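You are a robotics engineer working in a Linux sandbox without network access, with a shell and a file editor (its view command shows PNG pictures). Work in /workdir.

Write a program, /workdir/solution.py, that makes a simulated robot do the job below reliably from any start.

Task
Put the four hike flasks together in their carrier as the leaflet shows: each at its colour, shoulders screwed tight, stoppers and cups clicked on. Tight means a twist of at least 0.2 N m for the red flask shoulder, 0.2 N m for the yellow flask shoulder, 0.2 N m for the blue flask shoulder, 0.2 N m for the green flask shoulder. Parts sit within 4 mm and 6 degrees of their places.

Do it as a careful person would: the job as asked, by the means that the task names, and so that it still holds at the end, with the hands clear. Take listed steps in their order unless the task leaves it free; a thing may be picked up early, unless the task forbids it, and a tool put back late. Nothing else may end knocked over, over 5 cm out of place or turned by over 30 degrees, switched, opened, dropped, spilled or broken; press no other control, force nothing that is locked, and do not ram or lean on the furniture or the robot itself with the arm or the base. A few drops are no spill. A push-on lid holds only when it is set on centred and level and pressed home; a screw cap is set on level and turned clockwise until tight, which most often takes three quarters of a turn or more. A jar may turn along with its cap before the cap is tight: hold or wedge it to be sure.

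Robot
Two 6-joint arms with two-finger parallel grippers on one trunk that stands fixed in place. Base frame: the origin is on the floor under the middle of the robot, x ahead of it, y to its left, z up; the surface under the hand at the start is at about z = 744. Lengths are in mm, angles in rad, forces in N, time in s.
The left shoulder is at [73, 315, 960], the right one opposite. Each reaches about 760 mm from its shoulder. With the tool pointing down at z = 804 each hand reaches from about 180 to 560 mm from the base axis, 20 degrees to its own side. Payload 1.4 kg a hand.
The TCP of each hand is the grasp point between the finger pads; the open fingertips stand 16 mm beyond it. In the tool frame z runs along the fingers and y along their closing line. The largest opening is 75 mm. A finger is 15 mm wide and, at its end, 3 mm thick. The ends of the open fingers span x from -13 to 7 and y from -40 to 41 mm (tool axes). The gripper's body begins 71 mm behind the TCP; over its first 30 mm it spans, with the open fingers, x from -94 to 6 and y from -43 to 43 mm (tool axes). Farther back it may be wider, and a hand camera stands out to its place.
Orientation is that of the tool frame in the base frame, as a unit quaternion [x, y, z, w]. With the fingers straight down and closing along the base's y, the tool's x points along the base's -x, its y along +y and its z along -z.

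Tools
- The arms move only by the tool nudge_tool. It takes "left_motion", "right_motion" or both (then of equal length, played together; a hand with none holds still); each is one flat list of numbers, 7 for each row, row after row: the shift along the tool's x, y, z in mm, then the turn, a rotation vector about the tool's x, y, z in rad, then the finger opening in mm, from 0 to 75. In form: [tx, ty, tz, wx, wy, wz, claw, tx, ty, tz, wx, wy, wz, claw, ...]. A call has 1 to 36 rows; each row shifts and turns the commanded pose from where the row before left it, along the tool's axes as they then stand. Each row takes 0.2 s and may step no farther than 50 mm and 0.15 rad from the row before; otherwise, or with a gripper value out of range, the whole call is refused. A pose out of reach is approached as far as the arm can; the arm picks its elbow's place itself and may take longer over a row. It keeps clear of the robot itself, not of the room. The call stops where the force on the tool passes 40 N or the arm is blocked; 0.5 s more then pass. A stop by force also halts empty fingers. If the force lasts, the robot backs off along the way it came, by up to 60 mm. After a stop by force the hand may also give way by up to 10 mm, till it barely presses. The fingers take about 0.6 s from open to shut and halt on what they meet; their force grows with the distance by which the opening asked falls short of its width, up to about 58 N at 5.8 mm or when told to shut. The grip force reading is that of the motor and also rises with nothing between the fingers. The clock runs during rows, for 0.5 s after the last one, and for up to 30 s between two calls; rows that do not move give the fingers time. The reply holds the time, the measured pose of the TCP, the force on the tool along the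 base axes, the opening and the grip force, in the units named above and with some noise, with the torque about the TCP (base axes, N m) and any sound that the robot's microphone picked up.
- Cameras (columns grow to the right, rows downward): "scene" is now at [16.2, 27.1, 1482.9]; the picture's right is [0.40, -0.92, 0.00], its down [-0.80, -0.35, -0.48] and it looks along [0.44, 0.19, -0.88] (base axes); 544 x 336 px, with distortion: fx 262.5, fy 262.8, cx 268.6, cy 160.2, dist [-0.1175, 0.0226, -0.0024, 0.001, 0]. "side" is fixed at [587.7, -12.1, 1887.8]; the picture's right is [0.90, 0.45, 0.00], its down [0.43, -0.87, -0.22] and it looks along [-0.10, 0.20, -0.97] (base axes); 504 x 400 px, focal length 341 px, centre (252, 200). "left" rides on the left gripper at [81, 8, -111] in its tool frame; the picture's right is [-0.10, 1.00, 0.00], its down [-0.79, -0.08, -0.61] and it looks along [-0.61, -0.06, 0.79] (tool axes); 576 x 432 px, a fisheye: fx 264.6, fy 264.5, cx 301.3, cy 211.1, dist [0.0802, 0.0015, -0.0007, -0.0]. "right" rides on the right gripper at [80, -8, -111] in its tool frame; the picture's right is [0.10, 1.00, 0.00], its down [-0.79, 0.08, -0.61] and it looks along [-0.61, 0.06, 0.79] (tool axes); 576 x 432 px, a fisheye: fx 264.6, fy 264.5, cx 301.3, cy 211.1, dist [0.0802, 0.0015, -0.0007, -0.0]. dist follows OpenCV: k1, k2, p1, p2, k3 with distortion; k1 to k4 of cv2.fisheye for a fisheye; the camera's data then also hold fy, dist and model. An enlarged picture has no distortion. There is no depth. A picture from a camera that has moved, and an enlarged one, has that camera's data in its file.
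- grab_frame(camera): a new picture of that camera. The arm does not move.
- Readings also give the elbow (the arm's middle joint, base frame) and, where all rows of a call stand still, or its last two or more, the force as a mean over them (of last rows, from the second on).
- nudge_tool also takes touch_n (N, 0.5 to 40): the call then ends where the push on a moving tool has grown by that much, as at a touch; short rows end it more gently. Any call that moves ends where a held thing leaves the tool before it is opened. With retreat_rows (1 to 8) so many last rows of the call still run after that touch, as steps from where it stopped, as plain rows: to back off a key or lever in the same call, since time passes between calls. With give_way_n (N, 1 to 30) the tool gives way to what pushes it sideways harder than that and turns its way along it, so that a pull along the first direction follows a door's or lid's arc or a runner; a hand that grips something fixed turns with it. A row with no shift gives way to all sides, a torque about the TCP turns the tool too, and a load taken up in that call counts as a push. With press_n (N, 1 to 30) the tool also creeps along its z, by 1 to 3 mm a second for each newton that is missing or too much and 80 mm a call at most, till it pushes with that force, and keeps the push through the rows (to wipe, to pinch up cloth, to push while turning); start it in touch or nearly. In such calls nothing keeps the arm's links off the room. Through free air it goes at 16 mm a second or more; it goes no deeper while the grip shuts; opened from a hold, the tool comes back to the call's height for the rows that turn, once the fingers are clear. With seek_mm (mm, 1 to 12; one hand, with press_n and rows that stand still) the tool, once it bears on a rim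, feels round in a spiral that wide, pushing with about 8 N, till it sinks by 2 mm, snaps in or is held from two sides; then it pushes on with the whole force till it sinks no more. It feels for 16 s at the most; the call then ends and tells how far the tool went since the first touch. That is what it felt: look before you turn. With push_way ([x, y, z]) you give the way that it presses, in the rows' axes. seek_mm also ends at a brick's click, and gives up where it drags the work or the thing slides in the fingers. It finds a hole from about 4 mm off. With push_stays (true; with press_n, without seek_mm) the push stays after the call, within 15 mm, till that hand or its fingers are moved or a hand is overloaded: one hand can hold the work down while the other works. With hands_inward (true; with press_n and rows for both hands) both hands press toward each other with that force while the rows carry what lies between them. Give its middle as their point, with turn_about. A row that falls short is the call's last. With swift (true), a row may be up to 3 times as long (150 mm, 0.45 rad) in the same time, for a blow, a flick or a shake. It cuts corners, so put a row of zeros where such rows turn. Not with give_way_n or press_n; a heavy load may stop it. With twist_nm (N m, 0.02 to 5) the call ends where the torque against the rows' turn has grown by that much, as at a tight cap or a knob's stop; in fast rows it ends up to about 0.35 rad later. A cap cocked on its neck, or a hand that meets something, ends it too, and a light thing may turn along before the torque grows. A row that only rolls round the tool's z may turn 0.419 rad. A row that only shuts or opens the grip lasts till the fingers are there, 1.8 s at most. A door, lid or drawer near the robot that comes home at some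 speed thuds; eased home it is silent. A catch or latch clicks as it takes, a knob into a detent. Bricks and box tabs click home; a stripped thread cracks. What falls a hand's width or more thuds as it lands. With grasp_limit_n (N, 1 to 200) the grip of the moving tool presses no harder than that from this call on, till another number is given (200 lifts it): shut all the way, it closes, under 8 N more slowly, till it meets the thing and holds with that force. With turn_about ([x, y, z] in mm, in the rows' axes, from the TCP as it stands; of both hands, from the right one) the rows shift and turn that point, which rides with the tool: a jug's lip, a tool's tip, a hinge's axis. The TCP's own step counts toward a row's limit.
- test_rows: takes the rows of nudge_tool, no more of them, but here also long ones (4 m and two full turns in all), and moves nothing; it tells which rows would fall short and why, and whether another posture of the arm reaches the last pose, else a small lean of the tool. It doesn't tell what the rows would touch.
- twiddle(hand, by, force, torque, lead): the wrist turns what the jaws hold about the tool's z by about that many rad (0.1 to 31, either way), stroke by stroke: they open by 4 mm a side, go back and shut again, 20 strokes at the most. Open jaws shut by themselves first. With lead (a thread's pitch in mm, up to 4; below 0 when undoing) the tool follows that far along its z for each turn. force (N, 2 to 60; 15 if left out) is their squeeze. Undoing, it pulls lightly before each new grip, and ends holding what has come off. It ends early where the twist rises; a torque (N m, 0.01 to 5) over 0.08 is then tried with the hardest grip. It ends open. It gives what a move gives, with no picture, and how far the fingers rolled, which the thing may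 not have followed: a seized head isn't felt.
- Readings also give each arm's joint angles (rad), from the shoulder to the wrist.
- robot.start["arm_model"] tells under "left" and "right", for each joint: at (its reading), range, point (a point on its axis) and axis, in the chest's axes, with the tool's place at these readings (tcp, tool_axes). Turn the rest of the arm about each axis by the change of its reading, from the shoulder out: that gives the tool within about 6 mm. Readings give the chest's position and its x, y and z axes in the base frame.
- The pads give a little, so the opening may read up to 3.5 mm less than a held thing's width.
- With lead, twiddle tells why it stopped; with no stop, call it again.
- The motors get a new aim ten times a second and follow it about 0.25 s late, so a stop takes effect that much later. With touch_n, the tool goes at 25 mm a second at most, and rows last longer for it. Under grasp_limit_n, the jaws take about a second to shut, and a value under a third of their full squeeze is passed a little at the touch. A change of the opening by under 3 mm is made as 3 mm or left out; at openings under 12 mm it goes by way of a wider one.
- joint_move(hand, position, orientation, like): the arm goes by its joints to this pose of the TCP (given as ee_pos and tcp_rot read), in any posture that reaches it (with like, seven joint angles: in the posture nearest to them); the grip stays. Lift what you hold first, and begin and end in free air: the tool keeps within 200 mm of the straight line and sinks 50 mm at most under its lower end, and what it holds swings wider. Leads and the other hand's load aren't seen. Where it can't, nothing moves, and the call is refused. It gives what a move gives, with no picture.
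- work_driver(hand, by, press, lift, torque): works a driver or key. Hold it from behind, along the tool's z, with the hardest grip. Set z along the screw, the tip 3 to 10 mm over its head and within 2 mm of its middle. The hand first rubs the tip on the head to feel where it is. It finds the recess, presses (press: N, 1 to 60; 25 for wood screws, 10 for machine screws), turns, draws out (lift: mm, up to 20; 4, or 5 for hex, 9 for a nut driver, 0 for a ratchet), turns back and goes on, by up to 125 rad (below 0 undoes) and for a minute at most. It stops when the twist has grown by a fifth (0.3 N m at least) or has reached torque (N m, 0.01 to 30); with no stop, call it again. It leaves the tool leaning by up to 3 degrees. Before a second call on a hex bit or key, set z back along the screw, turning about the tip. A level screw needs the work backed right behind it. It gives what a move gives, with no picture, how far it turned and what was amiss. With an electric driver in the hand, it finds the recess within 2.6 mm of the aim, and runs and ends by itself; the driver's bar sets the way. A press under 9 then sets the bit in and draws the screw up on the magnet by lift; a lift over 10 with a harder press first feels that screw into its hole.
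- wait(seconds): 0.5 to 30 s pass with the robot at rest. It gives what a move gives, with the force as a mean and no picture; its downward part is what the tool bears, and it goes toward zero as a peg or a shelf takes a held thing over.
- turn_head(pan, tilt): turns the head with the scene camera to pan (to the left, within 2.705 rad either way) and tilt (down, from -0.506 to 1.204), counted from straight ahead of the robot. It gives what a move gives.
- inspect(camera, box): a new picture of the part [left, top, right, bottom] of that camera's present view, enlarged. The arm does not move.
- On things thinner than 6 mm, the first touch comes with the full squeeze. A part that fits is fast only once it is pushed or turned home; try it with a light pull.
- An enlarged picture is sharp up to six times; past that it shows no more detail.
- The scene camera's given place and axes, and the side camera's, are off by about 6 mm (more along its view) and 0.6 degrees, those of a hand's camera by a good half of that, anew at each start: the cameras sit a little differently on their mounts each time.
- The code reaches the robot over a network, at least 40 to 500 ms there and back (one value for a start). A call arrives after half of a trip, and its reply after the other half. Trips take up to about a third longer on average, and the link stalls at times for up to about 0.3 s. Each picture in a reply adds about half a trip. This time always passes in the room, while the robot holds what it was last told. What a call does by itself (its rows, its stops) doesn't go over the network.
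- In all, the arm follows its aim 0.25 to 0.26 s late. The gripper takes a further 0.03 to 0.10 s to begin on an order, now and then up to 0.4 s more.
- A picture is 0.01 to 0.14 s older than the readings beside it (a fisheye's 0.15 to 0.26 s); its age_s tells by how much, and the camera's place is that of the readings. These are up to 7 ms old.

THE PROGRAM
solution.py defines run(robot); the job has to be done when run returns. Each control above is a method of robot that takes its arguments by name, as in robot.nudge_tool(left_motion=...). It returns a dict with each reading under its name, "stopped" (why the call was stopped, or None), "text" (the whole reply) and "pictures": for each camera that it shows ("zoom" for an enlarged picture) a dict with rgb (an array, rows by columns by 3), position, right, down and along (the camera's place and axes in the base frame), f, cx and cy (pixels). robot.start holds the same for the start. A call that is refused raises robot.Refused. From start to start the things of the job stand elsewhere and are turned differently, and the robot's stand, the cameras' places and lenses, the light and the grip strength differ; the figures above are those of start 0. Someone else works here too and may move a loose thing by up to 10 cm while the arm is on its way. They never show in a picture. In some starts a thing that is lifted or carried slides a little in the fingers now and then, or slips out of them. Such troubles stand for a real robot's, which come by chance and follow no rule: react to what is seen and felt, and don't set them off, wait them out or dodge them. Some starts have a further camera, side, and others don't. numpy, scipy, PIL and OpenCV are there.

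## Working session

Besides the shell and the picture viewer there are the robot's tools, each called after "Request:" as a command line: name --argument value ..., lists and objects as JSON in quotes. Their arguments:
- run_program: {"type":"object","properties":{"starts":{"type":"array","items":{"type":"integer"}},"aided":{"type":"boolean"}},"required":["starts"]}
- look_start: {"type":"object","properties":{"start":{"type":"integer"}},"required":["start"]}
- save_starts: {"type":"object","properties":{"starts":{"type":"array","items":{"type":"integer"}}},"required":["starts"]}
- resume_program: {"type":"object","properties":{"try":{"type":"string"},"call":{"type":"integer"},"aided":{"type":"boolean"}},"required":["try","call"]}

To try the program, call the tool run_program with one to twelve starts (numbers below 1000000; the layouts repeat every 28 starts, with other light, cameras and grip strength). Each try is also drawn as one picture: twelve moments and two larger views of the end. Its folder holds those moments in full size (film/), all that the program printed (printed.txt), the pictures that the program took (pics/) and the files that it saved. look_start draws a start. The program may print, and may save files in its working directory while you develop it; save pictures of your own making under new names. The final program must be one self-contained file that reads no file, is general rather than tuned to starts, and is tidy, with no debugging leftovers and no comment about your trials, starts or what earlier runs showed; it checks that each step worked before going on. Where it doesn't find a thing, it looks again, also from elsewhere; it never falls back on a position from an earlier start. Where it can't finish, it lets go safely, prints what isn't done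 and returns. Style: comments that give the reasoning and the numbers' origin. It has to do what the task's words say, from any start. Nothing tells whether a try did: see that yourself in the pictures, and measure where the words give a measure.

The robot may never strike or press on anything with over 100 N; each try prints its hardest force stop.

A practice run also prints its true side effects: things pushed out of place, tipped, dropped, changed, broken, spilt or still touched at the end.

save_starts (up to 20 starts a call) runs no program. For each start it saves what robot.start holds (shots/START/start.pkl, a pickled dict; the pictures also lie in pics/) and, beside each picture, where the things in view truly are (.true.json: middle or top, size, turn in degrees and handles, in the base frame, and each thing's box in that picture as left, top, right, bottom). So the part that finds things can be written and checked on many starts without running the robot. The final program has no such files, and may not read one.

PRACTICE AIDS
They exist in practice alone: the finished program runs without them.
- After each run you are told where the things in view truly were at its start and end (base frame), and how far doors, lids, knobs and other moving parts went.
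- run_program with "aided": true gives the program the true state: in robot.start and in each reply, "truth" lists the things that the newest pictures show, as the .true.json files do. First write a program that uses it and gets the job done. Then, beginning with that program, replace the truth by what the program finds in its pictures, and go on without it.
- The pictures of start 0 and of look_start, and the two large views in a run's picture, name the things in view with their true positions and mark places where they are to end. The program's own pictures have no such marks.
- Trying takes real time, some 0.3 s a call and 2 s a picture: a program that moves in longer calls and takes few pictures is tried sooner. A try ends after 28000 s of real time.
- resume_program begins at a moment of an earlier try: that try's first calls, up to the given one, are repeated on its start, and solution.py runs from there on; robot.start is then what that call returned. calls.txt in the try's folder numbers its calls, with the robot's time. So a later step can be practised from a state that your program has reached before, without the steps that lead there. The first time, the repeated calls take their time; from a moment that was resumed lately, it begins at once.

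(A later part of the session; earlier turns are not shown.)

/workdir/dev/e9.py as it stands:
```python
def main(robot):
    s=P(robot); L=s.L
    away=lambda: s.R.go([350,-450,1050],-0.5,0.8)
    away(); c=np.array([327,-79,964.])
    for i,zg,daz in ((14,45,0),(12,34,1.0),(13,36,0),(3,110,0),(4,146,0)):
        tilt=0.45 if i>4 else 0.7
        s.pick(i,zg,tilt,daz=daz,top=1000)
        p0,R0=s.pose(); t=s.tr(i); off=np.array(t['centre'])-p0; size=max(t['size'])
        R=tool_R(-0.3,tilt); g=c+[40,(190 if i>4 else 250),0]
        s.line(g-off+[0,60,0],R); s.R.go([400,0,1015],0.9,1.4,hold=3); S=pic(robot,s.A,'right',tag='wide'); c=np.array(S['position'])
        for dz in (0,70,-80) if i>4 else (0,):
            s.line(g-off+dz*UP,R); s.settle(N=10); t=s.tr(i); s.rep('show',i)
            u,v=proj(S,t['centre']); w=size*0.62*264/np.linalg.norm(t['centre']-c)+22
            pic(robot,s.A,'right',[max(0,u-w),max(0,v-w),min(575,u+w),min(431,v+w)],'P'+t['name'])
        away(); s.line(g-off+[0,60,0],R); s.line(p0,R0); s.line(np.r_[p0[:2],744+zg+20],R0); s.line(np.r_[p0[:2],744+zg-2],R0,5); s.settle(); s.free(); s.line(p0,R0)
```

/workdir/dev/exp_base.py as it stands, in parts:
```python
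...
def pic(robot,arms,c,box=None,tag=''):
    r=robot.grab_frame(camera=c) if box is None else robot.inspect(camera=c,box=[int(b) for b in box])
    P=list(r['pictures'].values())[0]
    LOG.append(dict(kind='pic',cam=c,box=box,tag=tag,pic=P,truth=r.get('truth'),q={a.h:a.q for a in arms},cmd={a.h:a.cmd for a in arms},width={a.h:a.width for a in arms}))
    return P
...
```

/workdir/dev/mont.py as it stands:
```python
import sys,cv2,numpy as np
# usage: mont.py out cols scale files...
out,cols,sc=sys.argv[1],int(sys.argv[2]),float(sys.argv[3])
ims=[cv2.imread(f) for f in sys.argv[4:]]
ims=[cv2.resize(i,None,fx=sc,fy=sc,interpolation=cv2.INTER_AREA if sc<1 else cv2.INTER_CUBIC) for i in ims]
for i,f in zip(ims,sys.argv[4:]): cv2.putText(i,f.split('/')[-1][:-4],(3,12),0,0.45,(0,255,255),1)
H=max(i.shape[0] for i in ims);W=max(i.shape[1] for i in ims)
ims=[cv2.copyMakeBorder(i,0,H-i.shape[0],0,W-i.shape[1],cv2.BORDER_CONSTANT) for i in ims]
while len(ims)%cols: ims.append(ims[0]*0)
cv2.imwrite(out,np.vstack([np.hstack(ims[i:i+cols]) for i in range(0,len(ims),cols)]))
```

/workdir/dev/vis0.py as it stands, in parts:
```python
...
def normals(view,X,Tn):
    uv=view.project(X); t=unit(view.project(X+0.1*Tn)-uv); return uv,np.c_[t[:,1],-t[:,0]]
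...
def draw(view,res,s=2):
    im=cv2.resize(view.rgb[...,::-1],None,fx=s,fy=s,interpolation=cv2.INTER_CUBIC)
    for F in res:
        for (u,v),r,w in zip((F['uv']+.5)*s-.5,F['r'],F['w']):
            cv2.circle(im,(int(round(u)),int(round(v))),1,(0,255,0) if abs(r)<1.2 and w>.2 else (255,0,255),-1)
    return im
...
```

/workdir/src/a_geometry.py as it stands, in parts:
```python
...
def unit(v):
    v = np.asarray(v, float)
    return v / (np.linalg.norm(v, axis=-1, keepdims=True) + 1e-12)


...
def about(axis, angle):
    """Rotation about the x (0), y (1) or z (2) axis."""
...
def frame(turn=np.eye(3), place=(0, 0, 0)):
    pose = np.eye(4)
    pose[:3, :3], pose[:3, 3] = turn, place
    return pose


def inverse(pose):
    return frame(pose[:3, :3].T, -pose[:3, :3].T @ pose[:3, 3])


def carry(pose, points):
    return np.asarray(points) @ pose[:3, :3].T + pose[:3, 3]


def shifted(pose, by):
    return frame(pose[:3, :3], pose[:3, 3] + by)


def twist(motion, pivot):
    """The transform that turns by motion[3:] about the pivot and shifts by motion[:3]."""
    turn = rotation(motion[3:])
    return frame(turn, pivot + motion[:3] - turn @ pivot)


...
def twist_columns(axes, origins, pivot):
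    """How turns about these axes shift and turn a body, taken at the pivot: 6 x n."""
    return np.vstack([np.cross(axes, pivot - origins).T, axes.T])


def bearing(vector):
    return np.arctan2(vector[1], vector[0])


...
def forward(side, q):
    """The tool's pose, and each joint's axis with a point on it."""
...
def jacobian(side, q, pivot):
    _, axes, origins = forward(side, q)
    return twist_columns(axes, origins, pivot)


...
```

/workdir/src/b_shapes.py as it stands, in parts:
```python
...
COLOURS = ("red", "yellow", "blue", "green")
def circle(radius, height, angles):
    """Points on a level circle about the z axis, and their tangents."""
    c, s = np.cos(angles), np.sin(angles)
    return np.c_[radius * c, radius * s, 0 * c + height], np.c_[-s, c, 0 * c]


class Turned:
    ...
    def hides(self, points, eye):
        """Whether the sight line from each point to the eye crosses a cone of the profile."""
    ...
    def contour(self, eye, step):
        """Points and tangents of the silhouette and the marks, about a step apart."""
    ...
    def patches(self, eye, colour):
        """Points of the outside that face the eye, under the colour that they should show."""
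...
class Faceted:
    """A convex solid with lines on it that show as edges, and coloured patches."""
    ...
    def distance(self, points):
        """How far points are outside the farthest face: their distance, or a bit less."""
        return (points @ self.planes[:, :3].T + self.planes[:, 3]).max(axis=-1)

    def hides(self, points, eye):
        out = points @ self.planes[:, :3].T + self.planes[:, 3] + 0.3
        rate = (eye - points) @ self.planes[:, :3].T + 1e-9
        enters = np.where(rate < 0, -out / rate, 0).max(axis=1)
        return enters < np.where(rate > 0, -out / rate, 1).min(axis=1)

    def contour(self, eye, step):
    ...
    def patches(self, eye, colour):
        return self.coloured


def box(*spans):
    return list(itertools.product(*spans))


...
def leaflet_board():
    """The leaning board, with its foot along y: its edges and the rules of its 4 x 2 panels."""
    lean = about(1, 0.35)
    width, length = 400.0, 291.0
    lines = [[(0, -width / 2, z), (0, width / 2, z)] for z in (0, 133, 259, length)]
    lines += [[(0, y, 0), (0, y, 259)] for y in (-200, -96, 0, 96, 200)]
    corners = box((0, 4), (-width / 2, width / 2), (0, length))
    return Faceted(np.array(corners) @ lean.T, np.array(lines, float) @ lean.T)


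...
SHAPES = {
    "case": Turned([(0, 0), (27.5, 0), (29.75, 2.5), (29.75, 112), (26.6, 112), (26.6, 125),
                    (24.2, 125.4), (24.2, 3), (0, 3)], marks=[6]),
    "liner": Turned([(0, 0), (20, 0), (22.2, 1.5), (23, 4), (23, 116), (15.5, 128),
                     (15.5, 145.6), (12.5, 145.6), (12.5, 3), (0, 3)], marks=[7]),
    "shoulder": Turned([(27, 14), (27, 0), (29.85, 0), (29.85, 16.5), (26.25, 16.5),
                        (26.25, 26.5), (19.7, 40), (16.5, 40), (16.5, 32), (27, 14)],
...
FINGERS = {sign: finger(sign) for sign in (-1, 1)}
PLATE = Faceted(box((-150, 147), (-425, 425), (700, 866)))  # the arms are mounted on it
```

```bash
cd /workdir && python - <<'EOF'
s=open('src/b_shapes.py').read()
s=s.replace("""    lean = about(1, 0.35)
    width, length = 400.0, 291.0
    lines = [[(0, -width / 2, z), (0, width / 2, z)] for z in (0, 133, 259, length)]
    lines += [[(0, y, 0), (0, y, 259)] for y in (-200, -96, 0, 96, 200)]
    corners = box((0, 4), (-width / 2, width / 2), (0, length))
    return Faceted(np.array(corners) @ lean.T, np.array(lines, float) @ lean.T)
""","""    lean = about(1, 0.54)
    lines = [[(0, -212, z), (0, 212, z)] for z in (0, 139, 271.5, 302)]
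    lines += [[(0, y, 8), (0, y, 271)] for y in (-212, -101.5, 0, 101.5, 212)]
    corners = box((0, 4), (-212, 212), (0, 302))
    return Faceted(np.array(corners) @ lean.T, np.array(lines, float) @ lean.T)
""").replace("box((-150, 147), (-425, 425), (700, 866))","box((-80, 160), (-430, 430), (700, 863))")
open('src/b_shapes.py','w').write(s)
EOF
cat > src/c_vision.py <<'EOF'
# ---------------------------------------------------------------------------- pictures

DIRECTIONS = 12   # edge directions that are told apart in a search
HALF_EDGE = 0.03  # log-brightness slope per pixel that counts as half an edge (an 8 % step)
HUES = {"red": (352, 22), "yellow": (42, 14), "blue": (215, 28), "green": (130, 42)}  # degrees


def sample(image, pixels):
    pixels = pixels.astype(np.float32)
    return cv2.remap(image, pixels[..., 0], pixels[..., 1], cv2.INTER_LINEAR)


def stitch(tiles):
    """One picture from enlargements of one camera; they differ only in scale and centre."""
    f = np.median([tile["f"] for tile in tiles])
    ends = np.array([(np.array([(0, 0), tile["rgb"].shape[1::-1]]) - (tile["cx"], tile["cy"]))
                     * f / tile["f"] for tile in tiles])
    low = ends.min(axis=(0, 1))
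    width, height = (ends.max(axis=(0, 1)) - low).astype(int)
    rgb = np.zeros((height, width, 3), np.uint8)
    for tile, (start, _) in zip(tiles, ends):
        scale = f / tile["f"]
        warp = np.c_[scale * np.eye(2), start - low + (scale - 1) / 2]
        cv2.warpAffine(tile["rgb"], warp, (width, height), rgb, cv2.INTER_CUBIC,
                       cv2.BORDER_TRANSPARENT)
    return dict(tiles[0], rgb=rgb, f=f, cx=-low[0], cy=-low[1])


class Picture:
    """A picture with its lens, and the edges in it."""

    def __init__(self, data):
        self.data, self.rgb, self.f = data, data["rgb"], data["f"]
        self.size = np.array(self.rgb.shape[1::-1])
        axes = np.column_stack([data["right"], data["down"], data["along"]])
        self.pose_read = frame(Rotation.from_matrix(axes).as_matrix(), data["position"])
        # In logarithms an edge is as strong in shade as in sun. The channels are brightness
        # and two colour differences; the 14 keeps the grain of dark parts down.
        self.smooth = cv2.GaussianBlur(self.rgb.astype(np.float32), (0, 0), 0.9)
        mix = np.float32([[1 / 3, 1 / 3, 1 / 3], [0.6, -0.6, 0], [0.3, 0.3, -0.6]])
        channels = cv2.transform(np.log(self.smooth + 14), mix)
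        self.slopes = [cv2.Scharr(channels, -1, dx, 1 - dx) / 32 for dx in (1, 0)]
        self.maps = {}

    def pixels(self, points):
        """Where points in camera axes lie in the array."""
        x, y, z = np.moveaxis(points, -1, 0)
        k = self.data.get("dist", np.zeros(5))
        if self.data.get("model") == "fisheye":
            out = np.hypot(x, y) + 1e-9
            angle = np.arctan2(out, z)
            gain = angle * np.polyval([*k[3::-1], 1], angle ** 2) / out
            u, v = x * gain, y * gain
        else:
            u, v = x / np.maximum(z, 1), y / np.maximum(z, 1)
        return np.stack([self.f * u + self.data["cx"],
                         self.data.get("fy", self.f) * v + self.data["cy"]], axis=-1) - 0.5

    def inside(self, pixels, margin=3):
        return ((pixels > margin) & (pixels < self.size - 1 - margin)).all(axis=-1)

    def look_up(self, maps, layer, pixels):
        """The maps' values at the nearest pixels; their border stands for all outside."""
        u = np.clip(pixels[..., 0] + 0.5, 0, self.size[0] - 1).astype(np.int32)
        v = np.clip(pixels[..., 1] + 0.5, 0, self.size[1] - 1).astype(np.int32)
        return maps[layer, v, u] / np.float32(255)

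    def edge_maps(self, slack):
        """For each direction, how clear an edge there is within slack pixels of each pixel."""
        if 0 not in self.maps:
            gx, gy = self.slopes
            xx, xy, yy = [cv2.blur(np.einsum("ijk,ijk->ij", a, b), (3, 3))
                          for a, b in ((gx, gx), (gx, gy), (gy, gy))]
            maps = []
            for angle in np.arange(DIRECTIONS) * np.pi / DIRECTIONS:
                c, s = float(np.cos(angle)), float(np.sin(angle))
                across = abs(c * c * xx + 2 * c * s * xy + s * s * yy)
                edge = np.maximum(np.sqrt(across) - 1.5 * np.sqrt(abs(xx + yy - across)), 0)
                maps.append((255 * edge / (edge + HALF_EDGE)).astype(np.uint8))
            self.maps[0] = np.array(maps)
        if slack not in self.maps:
            disc = cv2.getStructuringElement(cv2.MORPH_ELLIPSE, (2 * slack + 1,) * 2)
            self.maps[slack] = np.array([cv2.blur(cv2.dilate(m, disc), (slack | 1,) * 2)
                                         for m in self.maps[0]])
        return self.maps[slack]

    def colour_map(self, colour):
        """How well each pixel shows the colour; None stands for white, grey or steel."""
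        if "hsv" not in self.maps:
            # Most of any view is the grey table, so its median is the colour of the light.
            lit = self.smooth[::4, ::4].reshape(-1, 3)
            lit = lit[lit.sum(axis=1) > 150]
            cast = np.median(lit / lit.mean(axis=1)[:, None], axis=0) if len(lit) else 1
            self.maps["hsv"] = cv2.cvtColor((self.smooth + 3) / cast, cv2.COLOR_RGB2HSV)
        if colour not in self.maps:
            hue, saturation, _ = cv2.split(self.maps["hsv"])
            match = 1 - np.clip((saturation - 0.25) / 0.2, 0, 1)
            if colour:
                middle, spread = HUES[colour]
                off = abs((hue - middle + 180) % 360 - 180) / spread
                match = (1 - match) * np.clip(2.5 - 2 * off, 0, 1)
            self.maps[colour] = (255 * match).astype(np.uint8)[None]
        return self.maps[colour]

    def edges_across(self, pixels, normals, reach):
        """The edges on a short line across each outline point: offsets and strengths."""
        steps = np.arange(-reach - 1, reach + 2)
        tangents = normals[:, ::-1] * (-1, 1)
        line = pixels[:, None] + steps[:, None] * normals[:, None]
        slopes = np.array([np.mean([sample(slope, line + side * tangents[:, None])
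                                    for side in (-1.5, 0, 1.5)], axis=0) for slope in self.slopes])
        across, along = [np.linalg.norm(np.einsum("dpsc,pd->psc", slopes, way), axis=2)
                         for way in (normals, tangents)]
        before, here, after = across[:, :-2], across[:, 1:-1], across[:, 2:]
        peak = (here > before) & (here >= after)
        edge = np.maximum(here - 2 * along[:, 1:-1] - 0.003, 0) * peak
        vertex = 0.5 * (after - before) / np.maximum(2 * here - after - before, 1e-6)
        return steps[1:-1] + vertex * peak, edge / (edge + HALF_EDGE)


class Outline:
    """What a shape should look like in a picture, and how that changes as the shape moves."""

    def __init__(self, picture, camera, shape, pose, blockers=(), spacing=5):
        self.picture, self.to_camera, self.eye = picture, inverse(camera), camera[:3, 3]
        self.shape, self.pose, self.pivot = shape, pose, carry(pose, shape.middle)
        self.blockers = [b for b in blockers if self.may_hide(*b)]
        self.scale = picture.f / np.linalg.norm(self.eye - self.pivot)  # pixels per mm
        own_eye = carry(inverse(pose), self.eye)
        step = np.clip(spacing / self.scale, shape.reach / 30, shape.reach / 5)
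        points, tangents = shape.contour(own_eye, step)
        free = ~shape.hides(points, own_eye) | (shape in FINGERS.values())
        points, tangents = carry(pose, points[free]), tangents[free] @ pose[:3, :3].T
        shown = self.shown(points)
        self.share = shown.mean() if len(shown) else 0.0
        self.points = points[shown]
        self.pixels, self.motion = self.place(self.points)
        along = unit(np.einsum("pdk,pk->pd", self.motion[..., :3], tangents[shown]))
        self.normals = along[:, ::-1] * (1, -1)

    def may_hide(self, shape, pose):
        sight, other = self.pivot - self.eye, carry(pose, shape.middle) - self.eye
        nearest = sight * np.clip(other @ sight / (sight @ sight), 0, 1)
        return np.linalg.norm(other - nearest) < shape.reach + self.shape.reach

    def project(self, points):
        return self.picture.pixels(carry(self.to_camera, points))

    def shown(self, points):
        shown = self.picture.inside(self.project(points))
        for shape, pose in self.blockers if shown.any() else ():
            back = inverse(pose)
            shown &= ~shape.hides(carry(back, points), carry(back, self.eye))
        return shown

    def place(self, points):
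        """The points' pixels, and their change with a shift and turn of the shape: n x 2 x 6."""
        pixels = self.project(points)
        shift = np.stack([self.project(points + 0.1 * e) - pixels for e in np.eye(3)], -1) * 10
        return pixels, np.dstack([shift, np.cross((points - self.pivot)[:, None], shift)])

    def edge_scores(self, motions, slack):
        """The mean edge strength along the outline after each of these small motions."""
        layer = np.round(bearing(self.normals.T) / np.pi * DIRECTIONS).astype(int) % DIRECTIONS
        pixels = self.pixels + np.moveaxis(self.motion @ motions.T, 2, 0)
        return self.picture.look_up(self.picture.edge_maps(slack), layer, pixels).mean(axis=1)

    def colour_scores(self, motions, colour):
        """The share of the shape that shows the right colour after each of these motions."""
        scores = []
        for name, points in self.shape.patches(carry(inverse(self.pose), self.eye), colour).items():
            points = carry(self.pose, points)
            pixels, motion = self.place(points[self.shown(points)])
            scores.append(self.picture.look_up(self.picture.colour_map(name), 0,
                                               pixels + np.moveaxis(motion @ motions.T, 2, 0)))
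        return np.hstack(scores + [np.ones((len(motions), 1))]).mean(axis=1)


EOF
cat > src/d_world.py <<'EOF'
# ---------------------------------------------------------------------------- what is where

# Standard deviations of a pose: three shifts and three turns in its parent's axes.
FIXED = np.zeros(6)
HEAD_MOUNT = np.array([6, 6, 10, 0.012, 0.012, 0.012])      # as the robot's data sheet says
HAND_MOUNT = np.array([4, 4, 4, 0.008, 0.008, 0.008])
JOINT_OFFSET = 0.03   # how far a joint truly is from its reading, the same all through a job
JOINT_PLAY = 0.003    # and what comes on top with posture, load and backlash


class Body:
    """Something with a pose on a parent body. Six entries of the filter's state correct it."""

    def __init__(self, world, entries=6):
        self.world, self.entries = world, world.new_entries(entries)
        self.parent, self.local, self.pivot = None, np.eye(4), np.zeros(3)

    def attach(self, parent, pose, doubt, middle=np.zeros(3)):
        """Put the body at this pose of the base frame, to ride on the parent from now on."""
        self.parent = parent
        self.local = inverse(parent.pose()) @ pose if parent else pose
        self.pivot = carry(self.local, middle)
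        self.world.reset(self.entries, doubt)

    def doubt(self, more):
        self.world.covariance[self.entries, self.entries] += np.square(more)

    def pose(self):
        own = twist(self.world.state[self.entries], self.pivot) @ self.local
        return self.parent.pose() @ own if self.parent else own

    def columns(self, pivot):
        """How the body shifts and turns with each entry of the state."""
        columns = np.zeros((6, len(self.world.state)))
        above = np.eye(4)
        if self.parent:
            columns, above = self.parent.columns(pivot), self.parent.pose()
        centre = carry(above, self.pivot + self.world.state[self.entries[:3]])
        columns[:3, self.entries[:3]] = above[:3, :3]
        columns[:, self.entries[3:]] = twist_columns(above[:3, :3].T, centre, pivot)
        return columns


class Thing(Body):
    """A part, the carrier or the leaflet. It has no parent while its place is unknown."""

    def __init__(self, world, kind, colour=None):
        super().__init__(world)
        self.kind, self.colour, self.shape = kind, colour, SHAPES[kind]

    def __str__(self):
        return f"{self.colour} {self.kind}" if self.colour else self.kind

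    def put(self, parent, pose, doubt):
        self.attach(parent, pose, doubt, self.shape.middle)

    def middle(self):
        return carry(self.pose(), self.shape.middle)


class Hand(Body):
    """Where a tool truly is: at the joint readings plus each joint's offset and play."""

    def __init__(self, world, side):
        super().__init__(world, 12)
        self.side, self.camera = side, Body(world)
        self.q, self.width = np.zeros(6), 75.0
        world.reset(self.entries, [JOINT_OFFSET] * 6 + [JOINT_PLAY] * 6)

    def read(self, q, width):
        """Take new readings. The farther the arm has gone, the less is left of its old play."""
        keep = np.exp(-abs(q - self.q).sum() / 0.3)
        play, covariance = self.entries[6:], self.world.covariance
        self.world.state[play] *= keep
        covariance[play] *= keep
        covariance[:, play] *= keep
        covariance[play, play] += (1 - keep ** 2) * JOINT_PLAY ** 2
        self.q, self.width = q, width

    def error(self):
        return self.world.state[self.entries].reshape(2, 6).sum(axis=0)

    def pose(self):
        return forward(self.side, self.q + self.error())[0]

    def columns(self, pivot):
        columns = np.zeros((6, len(self.world.state)))
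        columns[:, self.entries] = np.tile(jacobian(self.side, self.q + self.error(), pivot), 2)
        return columns

    def fingers(self):
        return [(shape, self.pose() @ frame(place=(0, sign * self.width / 2, 0)))
                for sign, shape in FINGERS.items()]


class World:
    """A Kalman filter over the poses of all things and the errors of arms and cameras."""

    def __init__(self):
        self.state, self.covariance = np.zeros(0), np.zeros((0, 0))
        self.random = np.random.default_rng(0)
        self.table, self.head = Body(self), Body(self)
        self.table.attach(None, frame(place=742 * UP), [0, 0, 8, 0, 0, 0])
        self.hands = {side: Hand(self, side) for side in ARM_BASE}
        self.carrier, self.leaflet = Thing(self, "carrier"), Thing(self, "leaflet")
        self.parts = [Thing(self, kind, None if kind in ("liner", "stopper") else colour)
                      for kind in ("case", "liner", "shoulder", "stopper", "cup")
                      for colour in COLOURS]

    def new_entries(self, count):
        self.state = np.pad(self.state, (0, count))
        self.covariance = np.pad(self.covariance, (0, count))
        return np.arange(len(self.state) - count, len(self.state))

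    def reset(self, entries, doubt):
        self.state[entries] = self.covariance[entries] = self.covariance[:, entries] = 0
        self.covariance[entries, entries] = np.square(doubt)

    def known(self):
        return [thing for thing in (self.carrier, self.leaflet, *self.parts) if thing.parent]

    def blockers(self, camera, but=None):
        """All that may stand in a camera's way, as shapes with their poses."""
        found = [(thing.shape, thing.pose()) for thing in self.known() if thing is not but]
        return found + [(PLATE, np.eye(4))] + (camera.parent.fingers() if camera.parent else [])

    def match(self, picture, camera, thing):
        """Fit the thing's outline to the picture, near to where it is expected."""
        blockers = self.blockers(camera, thing)
        return Match(self, camera, thing, thing.colour,
                     lambda: Outline(picture, camera.pose(), thing.shape, thing.pose(), blockers))

    def scan(self, picture, camera, thing, stances, cells):
        """Poses on the table at which the picture looks most like the thing, best first.

        The outline is worked out once for each cell of the table and slid about in it."""
        blockers, eye = self.blockers(camera, thing), camera.pose()
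        level, size = self.table.pose()[2, 3], CELL * (1 + (thing.shape.reach > 100))
        others = [(other.middle(), other.shape.radius) for other in self.parts
                  if other.parent and other is not thing]
        found = []
        for cell in np.unique(np.round(np.array(cells) / size), axis=0) * size:
            place = np.r_[cell, level]
            seen = carry(inverse(eye), place + thing.shape.middle)
            if seen[2] < 30 or not picture.inside(picture.pixels(seen), -20):
                continue
            count = int(np.clip(size * picture.f / np.linalg.norm(seen) / 3, 8, 40))
            slides = ((np.arange(count) + 0.5) / count - 0.5) * size
            motions = np.array(box(slides, slides, *[[0]] * 4))
            for middle, radius in others:
                motions = motions[np.linalg.norm(cell + motions[:, :2] - middle[:2], axis=1) > radius]
            for stance in stances if len(motions) else ():
                outline = Outline(picture, eye, thing.shape, shifted(stance, place), blockers, 7)
                if outline.share < 0.4:
                    continue
                colour = outline.colour_scores(motions, thing.colour)
                if colour.max() > 0.4:
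                    scores = outline.edge_scores(motions, 1) * np.minimum(colour / 0.7, 1)
                    best = scores.argmax()
                    found.append((scores[best] * outline.share ** 0.3,
                                  shifted(outline.pose, motions[best, :3])))
        return [pose for score, pose in sorted(found, key=lambda f: -f[0]) if score > 0.2]

    def search(self, picture, camera, things, stances, cells):
        """Find these like things in the picture, among the cells of the table."""
        poses = self.scan(picture, camera, things[0], stances, cells)[:4 + 3 * len(things)]
        for thing in things:
            def trial(pose):
                thing.put(self.table, pose, [2.5, 2.5, 0, 0, 0, 0.05])
                return self.match(picture, camera, thing)
            free = [pose for pose in poses if not self.occupied(thing, pose)]
            match = trial(max(free, key=lambda pose: trial(pose).score)) if free else None
            if match and match.good:
                match.accept()
            else:
                thing.parent = None

    def occupied(self, thing, pose):
        middle = carry(pose, thing.shape.middle)
        return any(np.linalg.norm((other.middle() - middle)[:2]) < other.shape.radius + 10
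                   for other in self.parts if other.parent and other is not thing)


CELL = 50.0


def cells_around(place, radius):
    """Points that cover the work area within this radius of a place."""
    cells = np.array(box(np.arange(150, 901, CELL), np.arange(-450, 901, CELL)))
    return cells[np.linalg.norm(cells - place[:2], axis=1) < radius + CELL * 0.7]


class Match:
    """An outline fitted to a picture's edges: an iterated update of the filter, which takes
    effect only when it is accepted."""

    def __init__(self, world, camera, body, colour, draw):
        self.world, self.camera, self.body, self.draw = world, camera, body, draw
        self.before, self.state = world.state, world.state
        self.score, self.good, self.visible = 0.0, False, False
        try:
            self.fit(colour)
        finally:
            world.state = self.before

    def redraw(self):
        """Draw the outline at the present guess. False if too little of it is in sight."""
        self.world.state = self.state
        self.outline = self.draw()
        pivot = self.outline.pivot
        self.columns = self.body.columns(pivot) - self.camera.columns(pivot)
        self.gain = self.world.covariance @ self.columns.T
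        self.spread = self.columns @ self.gain + 1e-10 * np.eye(6)
        self.moved = self.columns @ (self.state - self.before)
        return self.outline.share > 0.25 and len(self.outline.pixels) >= 12

    def move_to(self, motion):
        self.state = self.before + self.gain @ np.linalg.solve(self.spread, motion)

    def capture(self):
        """Get near the right edges: try many likely poses, then more around the best ones."""
        root = np.linalg.cholesky(self.spread)
        blur = np.sqrt(np.mean(np.sum((self.outline.motion @ root) ** 2, axis=(1, 2))) / 2)
        width, best = 1.5, np.zeros((1, 6))
        while blur * width > 0.7:
            tries = (best[self.world.random.integers(len(best), size=2500)]
                     + width * self.world.random.normal(size=(2500, 6)))
            tries = np.vstack([best, tries])
            slack = 4 if blur * width > 18 else 1 if blur * width > 6 else 0
            scores = self.outline.edge_scores(tries @ root.T - self.moved, slack)
            best = tries[np.argsort(0.002 * (tries ** 2).sum(axis=1) - scores)[:20]]
            self.move_to(root @ best[0])
            if not self.redraw():
                return False
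            width /= 2.5
        return True

    def fit(self, colour):
        self.visible = self.redraw()
        if not self.visible or not self.capture():
            return
        for reach in (4, 3, 2, 2):
            outline = self.outline
            grain = max(1.0, 0.35 * outline.scale)  # the shapes are true to some tenths of a mm
            offsets, strengths = outline.picture.edges_across(outline.pixels, outline.normals,
                                                              int(reach * grain) + 2)
            rows = np.einsum("pd,pdk->pk", outline.normals, outline.motion)
            step, each = np.zeros(6), np.arange(len(rows))
            for narrow in (0.6, 0.5, 0.4):
                miss = offsets - (rows @ step)[:, None]
                likely = strengths ** 2 * np.exp(-0.5 * (miss / (narrow * reach * grain)) ** 2)
                chosen = each, likely.argmax(axis=1)
                trust = likely[chosen] / (likely[chosen] + 0.08)
                # Neighbouring points share their errors, so they count as 60 at the most.
                weighted = rows.T * trust * min(1, 60 / len(rows)) / (0.2 * reach * grain) ** 2
                self.information = weighted @ rows
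                self.pull = weighted @ offsets[chosen] + self.information @ self.moved
                step = self.spread @ self.solve(self.spread, self.pull) - self.moved
            self.move_to(self.moved + step)
            if not self.redraw():
                return
        self.support = np.mean((abs(miss[chosen]) < 1.2 * grain) & (trust > 0.2))
        self.surprise = np.sqrt(self.moved @ np.linalg.solve(self.spread, self.moved))
        tint = self.outline.colour_scores(np.zeros((1, 6)), colour)[0]
        self.score = self.support * min(tint / 0.6, 1)
        self.good = self.score > 0.5 and self.surprise < 6

    def solve(self, spread, right):
        return np.linalg.solve(np.eye(6) + self.information @ spread, right)

    def accept(self):
        """Update the filter, allowing for errors of the shape: they show most in its distance."""
        sight = np.r_[self.outline.pivot - self.outline.eye, 0, 0, 0]
        depth = sight * 0.2 / self.outline.shape.reach
        spread = self.spread + np.diag([0.15 ** 2] * 3 + [0.003 ** 2] * 3) + np.outer(depth, depth)
        self.world.state = self.before + self.gain @ self.solve(spread, self.pull)
        less = self.gain @ self.solve(spread, self.information) @ self.gain.T
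        self.world.covariance = self.world.covariance - (less + less.T) / 2


EOF
cat > dev/load.py <<'EOF'
import glob,pickle,time,sys,os
os.environ.setdefault('OMP_NUM_THREADS','1'); os.environ.setdefault('OPENBLAS_NUM_THREADS','1')
for _f in sorted(glob.glob('/workdir/src/*.py')): exec(compile(open(_f).read(),_f,'exec'))
np.set_printoptions(precision=2,suppress=True,linewidth=170); cv2.setNumThreads(1)
def paint(pic,outs,s=1,labels=None):
    im=cv2.resize(pic.rgb[...,::-1],None,fx=s,fy=s,interpolation=cv2.INTER_CUBIC)
    for k,o in enumerate(outs):
        for u,v in (o.pixels+.5)*s-.5: cv2.circle(im,(int(round(u)),int(round(v))),1,(255,0,255),-1)
        if labels and len(o.pixels): cv2.putText(im,labels[k],tuple((o.pixels.mean(0)*s).astype(int)),0,.45,(255,255,0),1)
    return im
def grid(ims,n):
    h=max(i.shape[0] for i in ims); w=max(i.shape[1] for i in ims); ims=[np.pad(i,((0,h-i.shape[0]),(0,w-i.shape[1]),(0,0))) for i in ims]
    while len(ims)%n: ims.append(0*ims[0])
    return np.vstack([np.hstack(ims[i:i+n]) for i in range(0,len(ims),n)])
def true_of(T,th):
    c=[t for t in T if t['name'].endswith(th.kind) and (not th.colour or t['name'].startswith(th.colour))]
    return min(c,key=lambda t:np.linalg.norm(t['centre']-th.middle())) if c else None
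EOF
cat > dev/t1.py <<'EOF'
exec(open('dev/load.py').read())
for s in map(int,sys.argv[1:]):
    L=[l for l in pickle.load(open(f'runs/018_start{s}/log.pkl','rb')) if l['kind']=='pic']; T=L[0]['truth']
    t0=time.time(); pic=Picture(stitch([l['pic'] for l in L if l['tag']=='tile'])); w=World(); w.head.attach(None,pic.pose_read,HEAD_MOUNT)
    cells=cells_around(np.zeros(2),2000)
    w.search(pic,w.head,[w.carrier],[frame(about(2,a)) for a in np.arange(0,2*np.pi,.06)],cells_around(np.array([530,200]),200)); t1=time.time()
    for kind in ('case','liner','cup','shoulder','stopper'):
        G=[p for p in w.parts if p.kind==kind]
        for g in ([[p] for p in G] if G[0].colour else [G]): w.search(pic,w.head,g,[np.eye(4)],cells)
    t2=time.time(); w.search(pic,w.head,[w.leaflet],[frame(about(2,a)) for a in np.arange(-.5,.5,.025)],cells_around(w.carrier.middle()+[200,0,0],120))
    print('start',s,'times %.0f %.0f %.0f'%(t1-t0,t2-t1,time.time()-t2),'table',w.table.pose()[2,3].round(1),T[0]['foot_top_z'][0],'missing',[str(p) for p in w.parts+[w.leaflet,w.carrier] if not p.parent])
    M=[w.match(pic,w.head,th) for th in w.known()]
    E=[(th.middle()-true_of(T,th)['centre']) for th in w.known() if true_of(T,th)]; E=np.array([e for e in E if np.linalg.norm(e)<40])
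    print('  ',' '.join('%s%.2f'%(m.body.kind[:2],m.score) for m in M),len(E),E.mean(0),E.std(0))
    cv2.imwrite(f'pics/s{s}.png',paint(pic,[m.outline for m in M],1,[str(m.body) for m in M]))
    pickle.dump((w.state,w.covariance,[(t.local,t.pivot,bool(t.parent)) for t in [w.carrier,w.leaflet]+w.parts]),open(f'dev/w{s}.pkl','wb'))
EOF
python dev/t1.py 7 1 2 4 5 6 > /tmp/o1 & python dev/t1.py 8 9 10 11 12 13 > /tmp/o2; wait; cat /tmp/o1 /tmp/o2
```

```text
start 7 times 5 9 1 table 736.0 735.0 missing ['yellow case', 'red shoulder']
   ca0.95 le0.91 ca0.93 ca0.92 ca0.89 li0.78 li0.71 li0.69 li0.58 sh0.69 sh0.73 sh0.70 st0.79 st0.76 st0.73 st0.69 cu0.98 cu0.94 cu1.00 cu0.93 13 [-6.49 -4.38  1.02] [2.77 1.76 0.61]
start 1 times 4 14 2 table 735.6 732.0 missing ['yellow case', 'stopper']
   ca0.98 le0.90 ca0.95 ca0.87 ca0.85 li0.87 li0.81 li0.76 li0.64 sh0.76 sh0.73 sh0.69 sh0.66 st0.91 st0.88 st0.86 cu1.00 cu0.95 cu0.98 cu0.95 14 [-0.28 -7.33  3.91] [4.21 2.56 0.56]
start 2 times 7 17 3 table 745.3 747.0 missing ['yellow case', 'green case']
   ca0.97 le0.78 ca0.89 ca0.92 li0.90 li0.89 li0.76 li0.76 sh0.73 sh0.83 sh0.80 sh0.71 st0.88 st0.83 st0.82 st0.77 cu0.95 cu1.00 cu0.98 cu0.98 14 [ 0.4   3.9  -1.35] [2.43 1.95 0.57]
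start 4 times 7 15 3 table 738.3 745.0 missing ['red case', 'yellow case', 'blue case', 'green cup']
   ca0.97 le0.85 ca0.88 li0.90 li0.90 li0.88 li0.74 sh0.72 sh0.84 sh0.79 sh0.70 st1.00 st0.95 st0.82 st0.81 cu0.91 cu1.00 cu0.87 13 [-20.04  -2.42  -6.71] [1.35 1.03 0.42]
start 5 times 6 15 2 table 742.9 739.0 missing ['yellow case', 'leaflet']
   ca0.94 ca0.91 ca0.88 ca0.95 li0.73 li0.75 li0.66 li0.64 sh0.71 sh0.74 sh0.77 sh0.70 st0.84 st0.82 st0.64 st0.57 cu0.98 cu0.93 cu1.00 cu1.00 13 [-2.07  0.7   4.5 ] [2.87 3.57 0.97]
start 6 times 7 17 3 table 738.8 735.0 missing []
   ca0.96 le0.78 ca0.84 ca0.87 ca0.87 ca0.86 li0.71 li0.72 li0.69 li0.74 sh0.63 sh0.66 sh0.70 sh0.64 st0.91 st0.80 st0.79 st0.76 cu0.97 cu0.98 cu0.97 cu0.95 16 [-8.06 -8.23  3.72] [1.38 1.27 0.44]
start 8 times 5 9 1 table 743.0 746.0 missing ['yellow case', 'leaflet']
   ca0.96 ca0.93 ca0.88 ca0.88 li0.81 li0.80 li0.73 li0.55 sh0.79 sh0.77 sh0.74 sh0.64 st1.00 st0.98 st0.95 st0.84 cu1.00 cu0.98 cu0.98 cu0.98 14 [-0.25  2.62 -3.09] [0.9  1.86 0.46]
start 9 times 3 14 2 table 739.7 749.0 missing ['leaflet']
   ca0.96 ca0.91 ca0.84 ca0.97 ca0.97 li0.83 li0.86 li0.76 li0.74 sh0.72 sh0.69 sh0.79 sh0.67 st0.86 st0.75 st0.71 st0.61 cu0.95 cu0.95 cu0.95 cu0.95 16 [ 0.99 10.38 -8.82] [1.61 3.67 0.65]
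start 10 times 6 16 2 table 743.2 737.0 missing ['red case', 'leaflet']
   ca0.99 ca0.88 ca0.90 ca0.92 li0.72 li0.80 li0.70 li0.73 sh0.76 sh0.66 sh0.78 sh0.69 st0.91 st0.89 st0.88 st0.86 cu0.97 cu0.98 cu0.98 cu0.95 15 [-7.91  5.79  6.24] [2.49 2.5  0.59]
start 11 times 6 15 2 table 744.1 741.0 missing ['yellow case', 'green case', 'leaflet']
   ca0.95 ca0.93 ca0.90 li0.76 li0.79 li0.74 li0.66 sh0.70 sh0.67 sh0.79 sh0.71 st0.71 st0.63 st0.55 st0.55 cu1.00 cu0.94 cu0.94 cu0.96 14 [17.41  1.87  3.33] [8.62 5.09 0.47]
start 12 times 6 16 3 table 737.3 741.0 missing ['blue case']
   ca0.95 le0.83 ca0.92 ca0.84 ca0.88 li0.86 li0.78 li0.70 li0.74 sh0.61 sh0.74 sh0.71 sh0.64 st0.95 st0.89 st0.84 st0.80 cu0.92 cu0.96 cu0.94 cu0.94 15 [-8.2  -6.74 -3.68] [3.82 1.64 0.56]
start 13 times 6 16 3 table 738.6 735.0 missing ['blue shoulder', 'leaflet']
   ca0.91 ca0.94 ca0.85 ca0.95 ca0.93 li0.92 li0.87 li0.85 li0.80 sh0.70 sh0.73 sh0.70 st0.87 st0.75 st0.77 st0.70 cu0.98 cu1.00 cu0.92 cu0.98 15 [5.95 2.57 3.6 ] [1.11 2.43 0.69]
```

```bash
cd /workdir && python - <<'EOF'
s=open('src/d_world.py').read()
s=s.replace("""    def match(self, picture, camera, thing):
        \"\"\"Fit the thing's outline to the picture, near to where it is expected.\"\"\"
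        blockers = self.blockers(camera, thing)
        return Match(self, camera, thing, thing.colour,
""","""    def match(self, picture, camera, thing, roam=True):
        \"\"\"Fit the thing's outline to the picture; with roam, anywhere within its doubt.\"\"\"
        blockers = self.blockers(camera, thing)
        return Match(self, camera, thing, thing.colour, roam,
""").replace("""[2.5, 2.5, 0, 0, 0, 0.05])
                return self.match(picture, camera, thing)""","""[50, 50, 0, 0, 0, 0.3])
                return self.match(picture, camera, thing, roam=False)""").replace("body, colour, draw):","body, colour, roam, draw):").replace("self.fit(colour)","self.fit(colour, roam)").replace("def fit(self, colour):","def fit(self, colour, roam):").replace("if not self.visible or not self.capture():","if not self.visible or (roam and not self.capture()):")
open('src/d_world.py','w').write(s)
EOF
python dev/t1.py 7 1 2 4 5 6 > /tmp/o1 & python dev/t1.py 8 9 10 11 12 13 > /tmp/o2; wait; cat /tmp/o1 /tmp/o2 | grep start; python dev/mont.py pics/m.png 2 0.55 pics/s5.png pics/s9.png pics/s11.png pics/s13.png
```

```text
start 7 times 5 13 2 table 736.2 735.0 missing ['yellow case']
start 1 times 5 13 2 table 735.8 732.0 missing ['leaflet']
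start 2 times 6 14 3 table 745.5 747.0 missing ['yellow case', 'leaflet']
start 4 times 5 14 3 table 738.7 745.0 missing []
start 5 times 5 13 2 table 742.8 739.0 missing ['yellow case', 'leaflet']
start 6 times 7 14 3 table 739.2 735.0 missing ['leaflet']
start 8 times 6 13 2 table 742.8 746.0 missing ['leaflet']
start 9 times 5 13 2 table 739.5 749.0 missing ['yellow case', 'stopper', 'leaflet']
start 10 times 5 13 2 table 743.4 737.0 missing ['leaflet']
start 11 times 5 13 2 table 743.5 741.0 missing ['leaflet']
start 12 times 5 14 2 table 736.7 741.0 missing ['leaflet']
start 13 times 5 14 2 table 738.6 735.0 missing []
```

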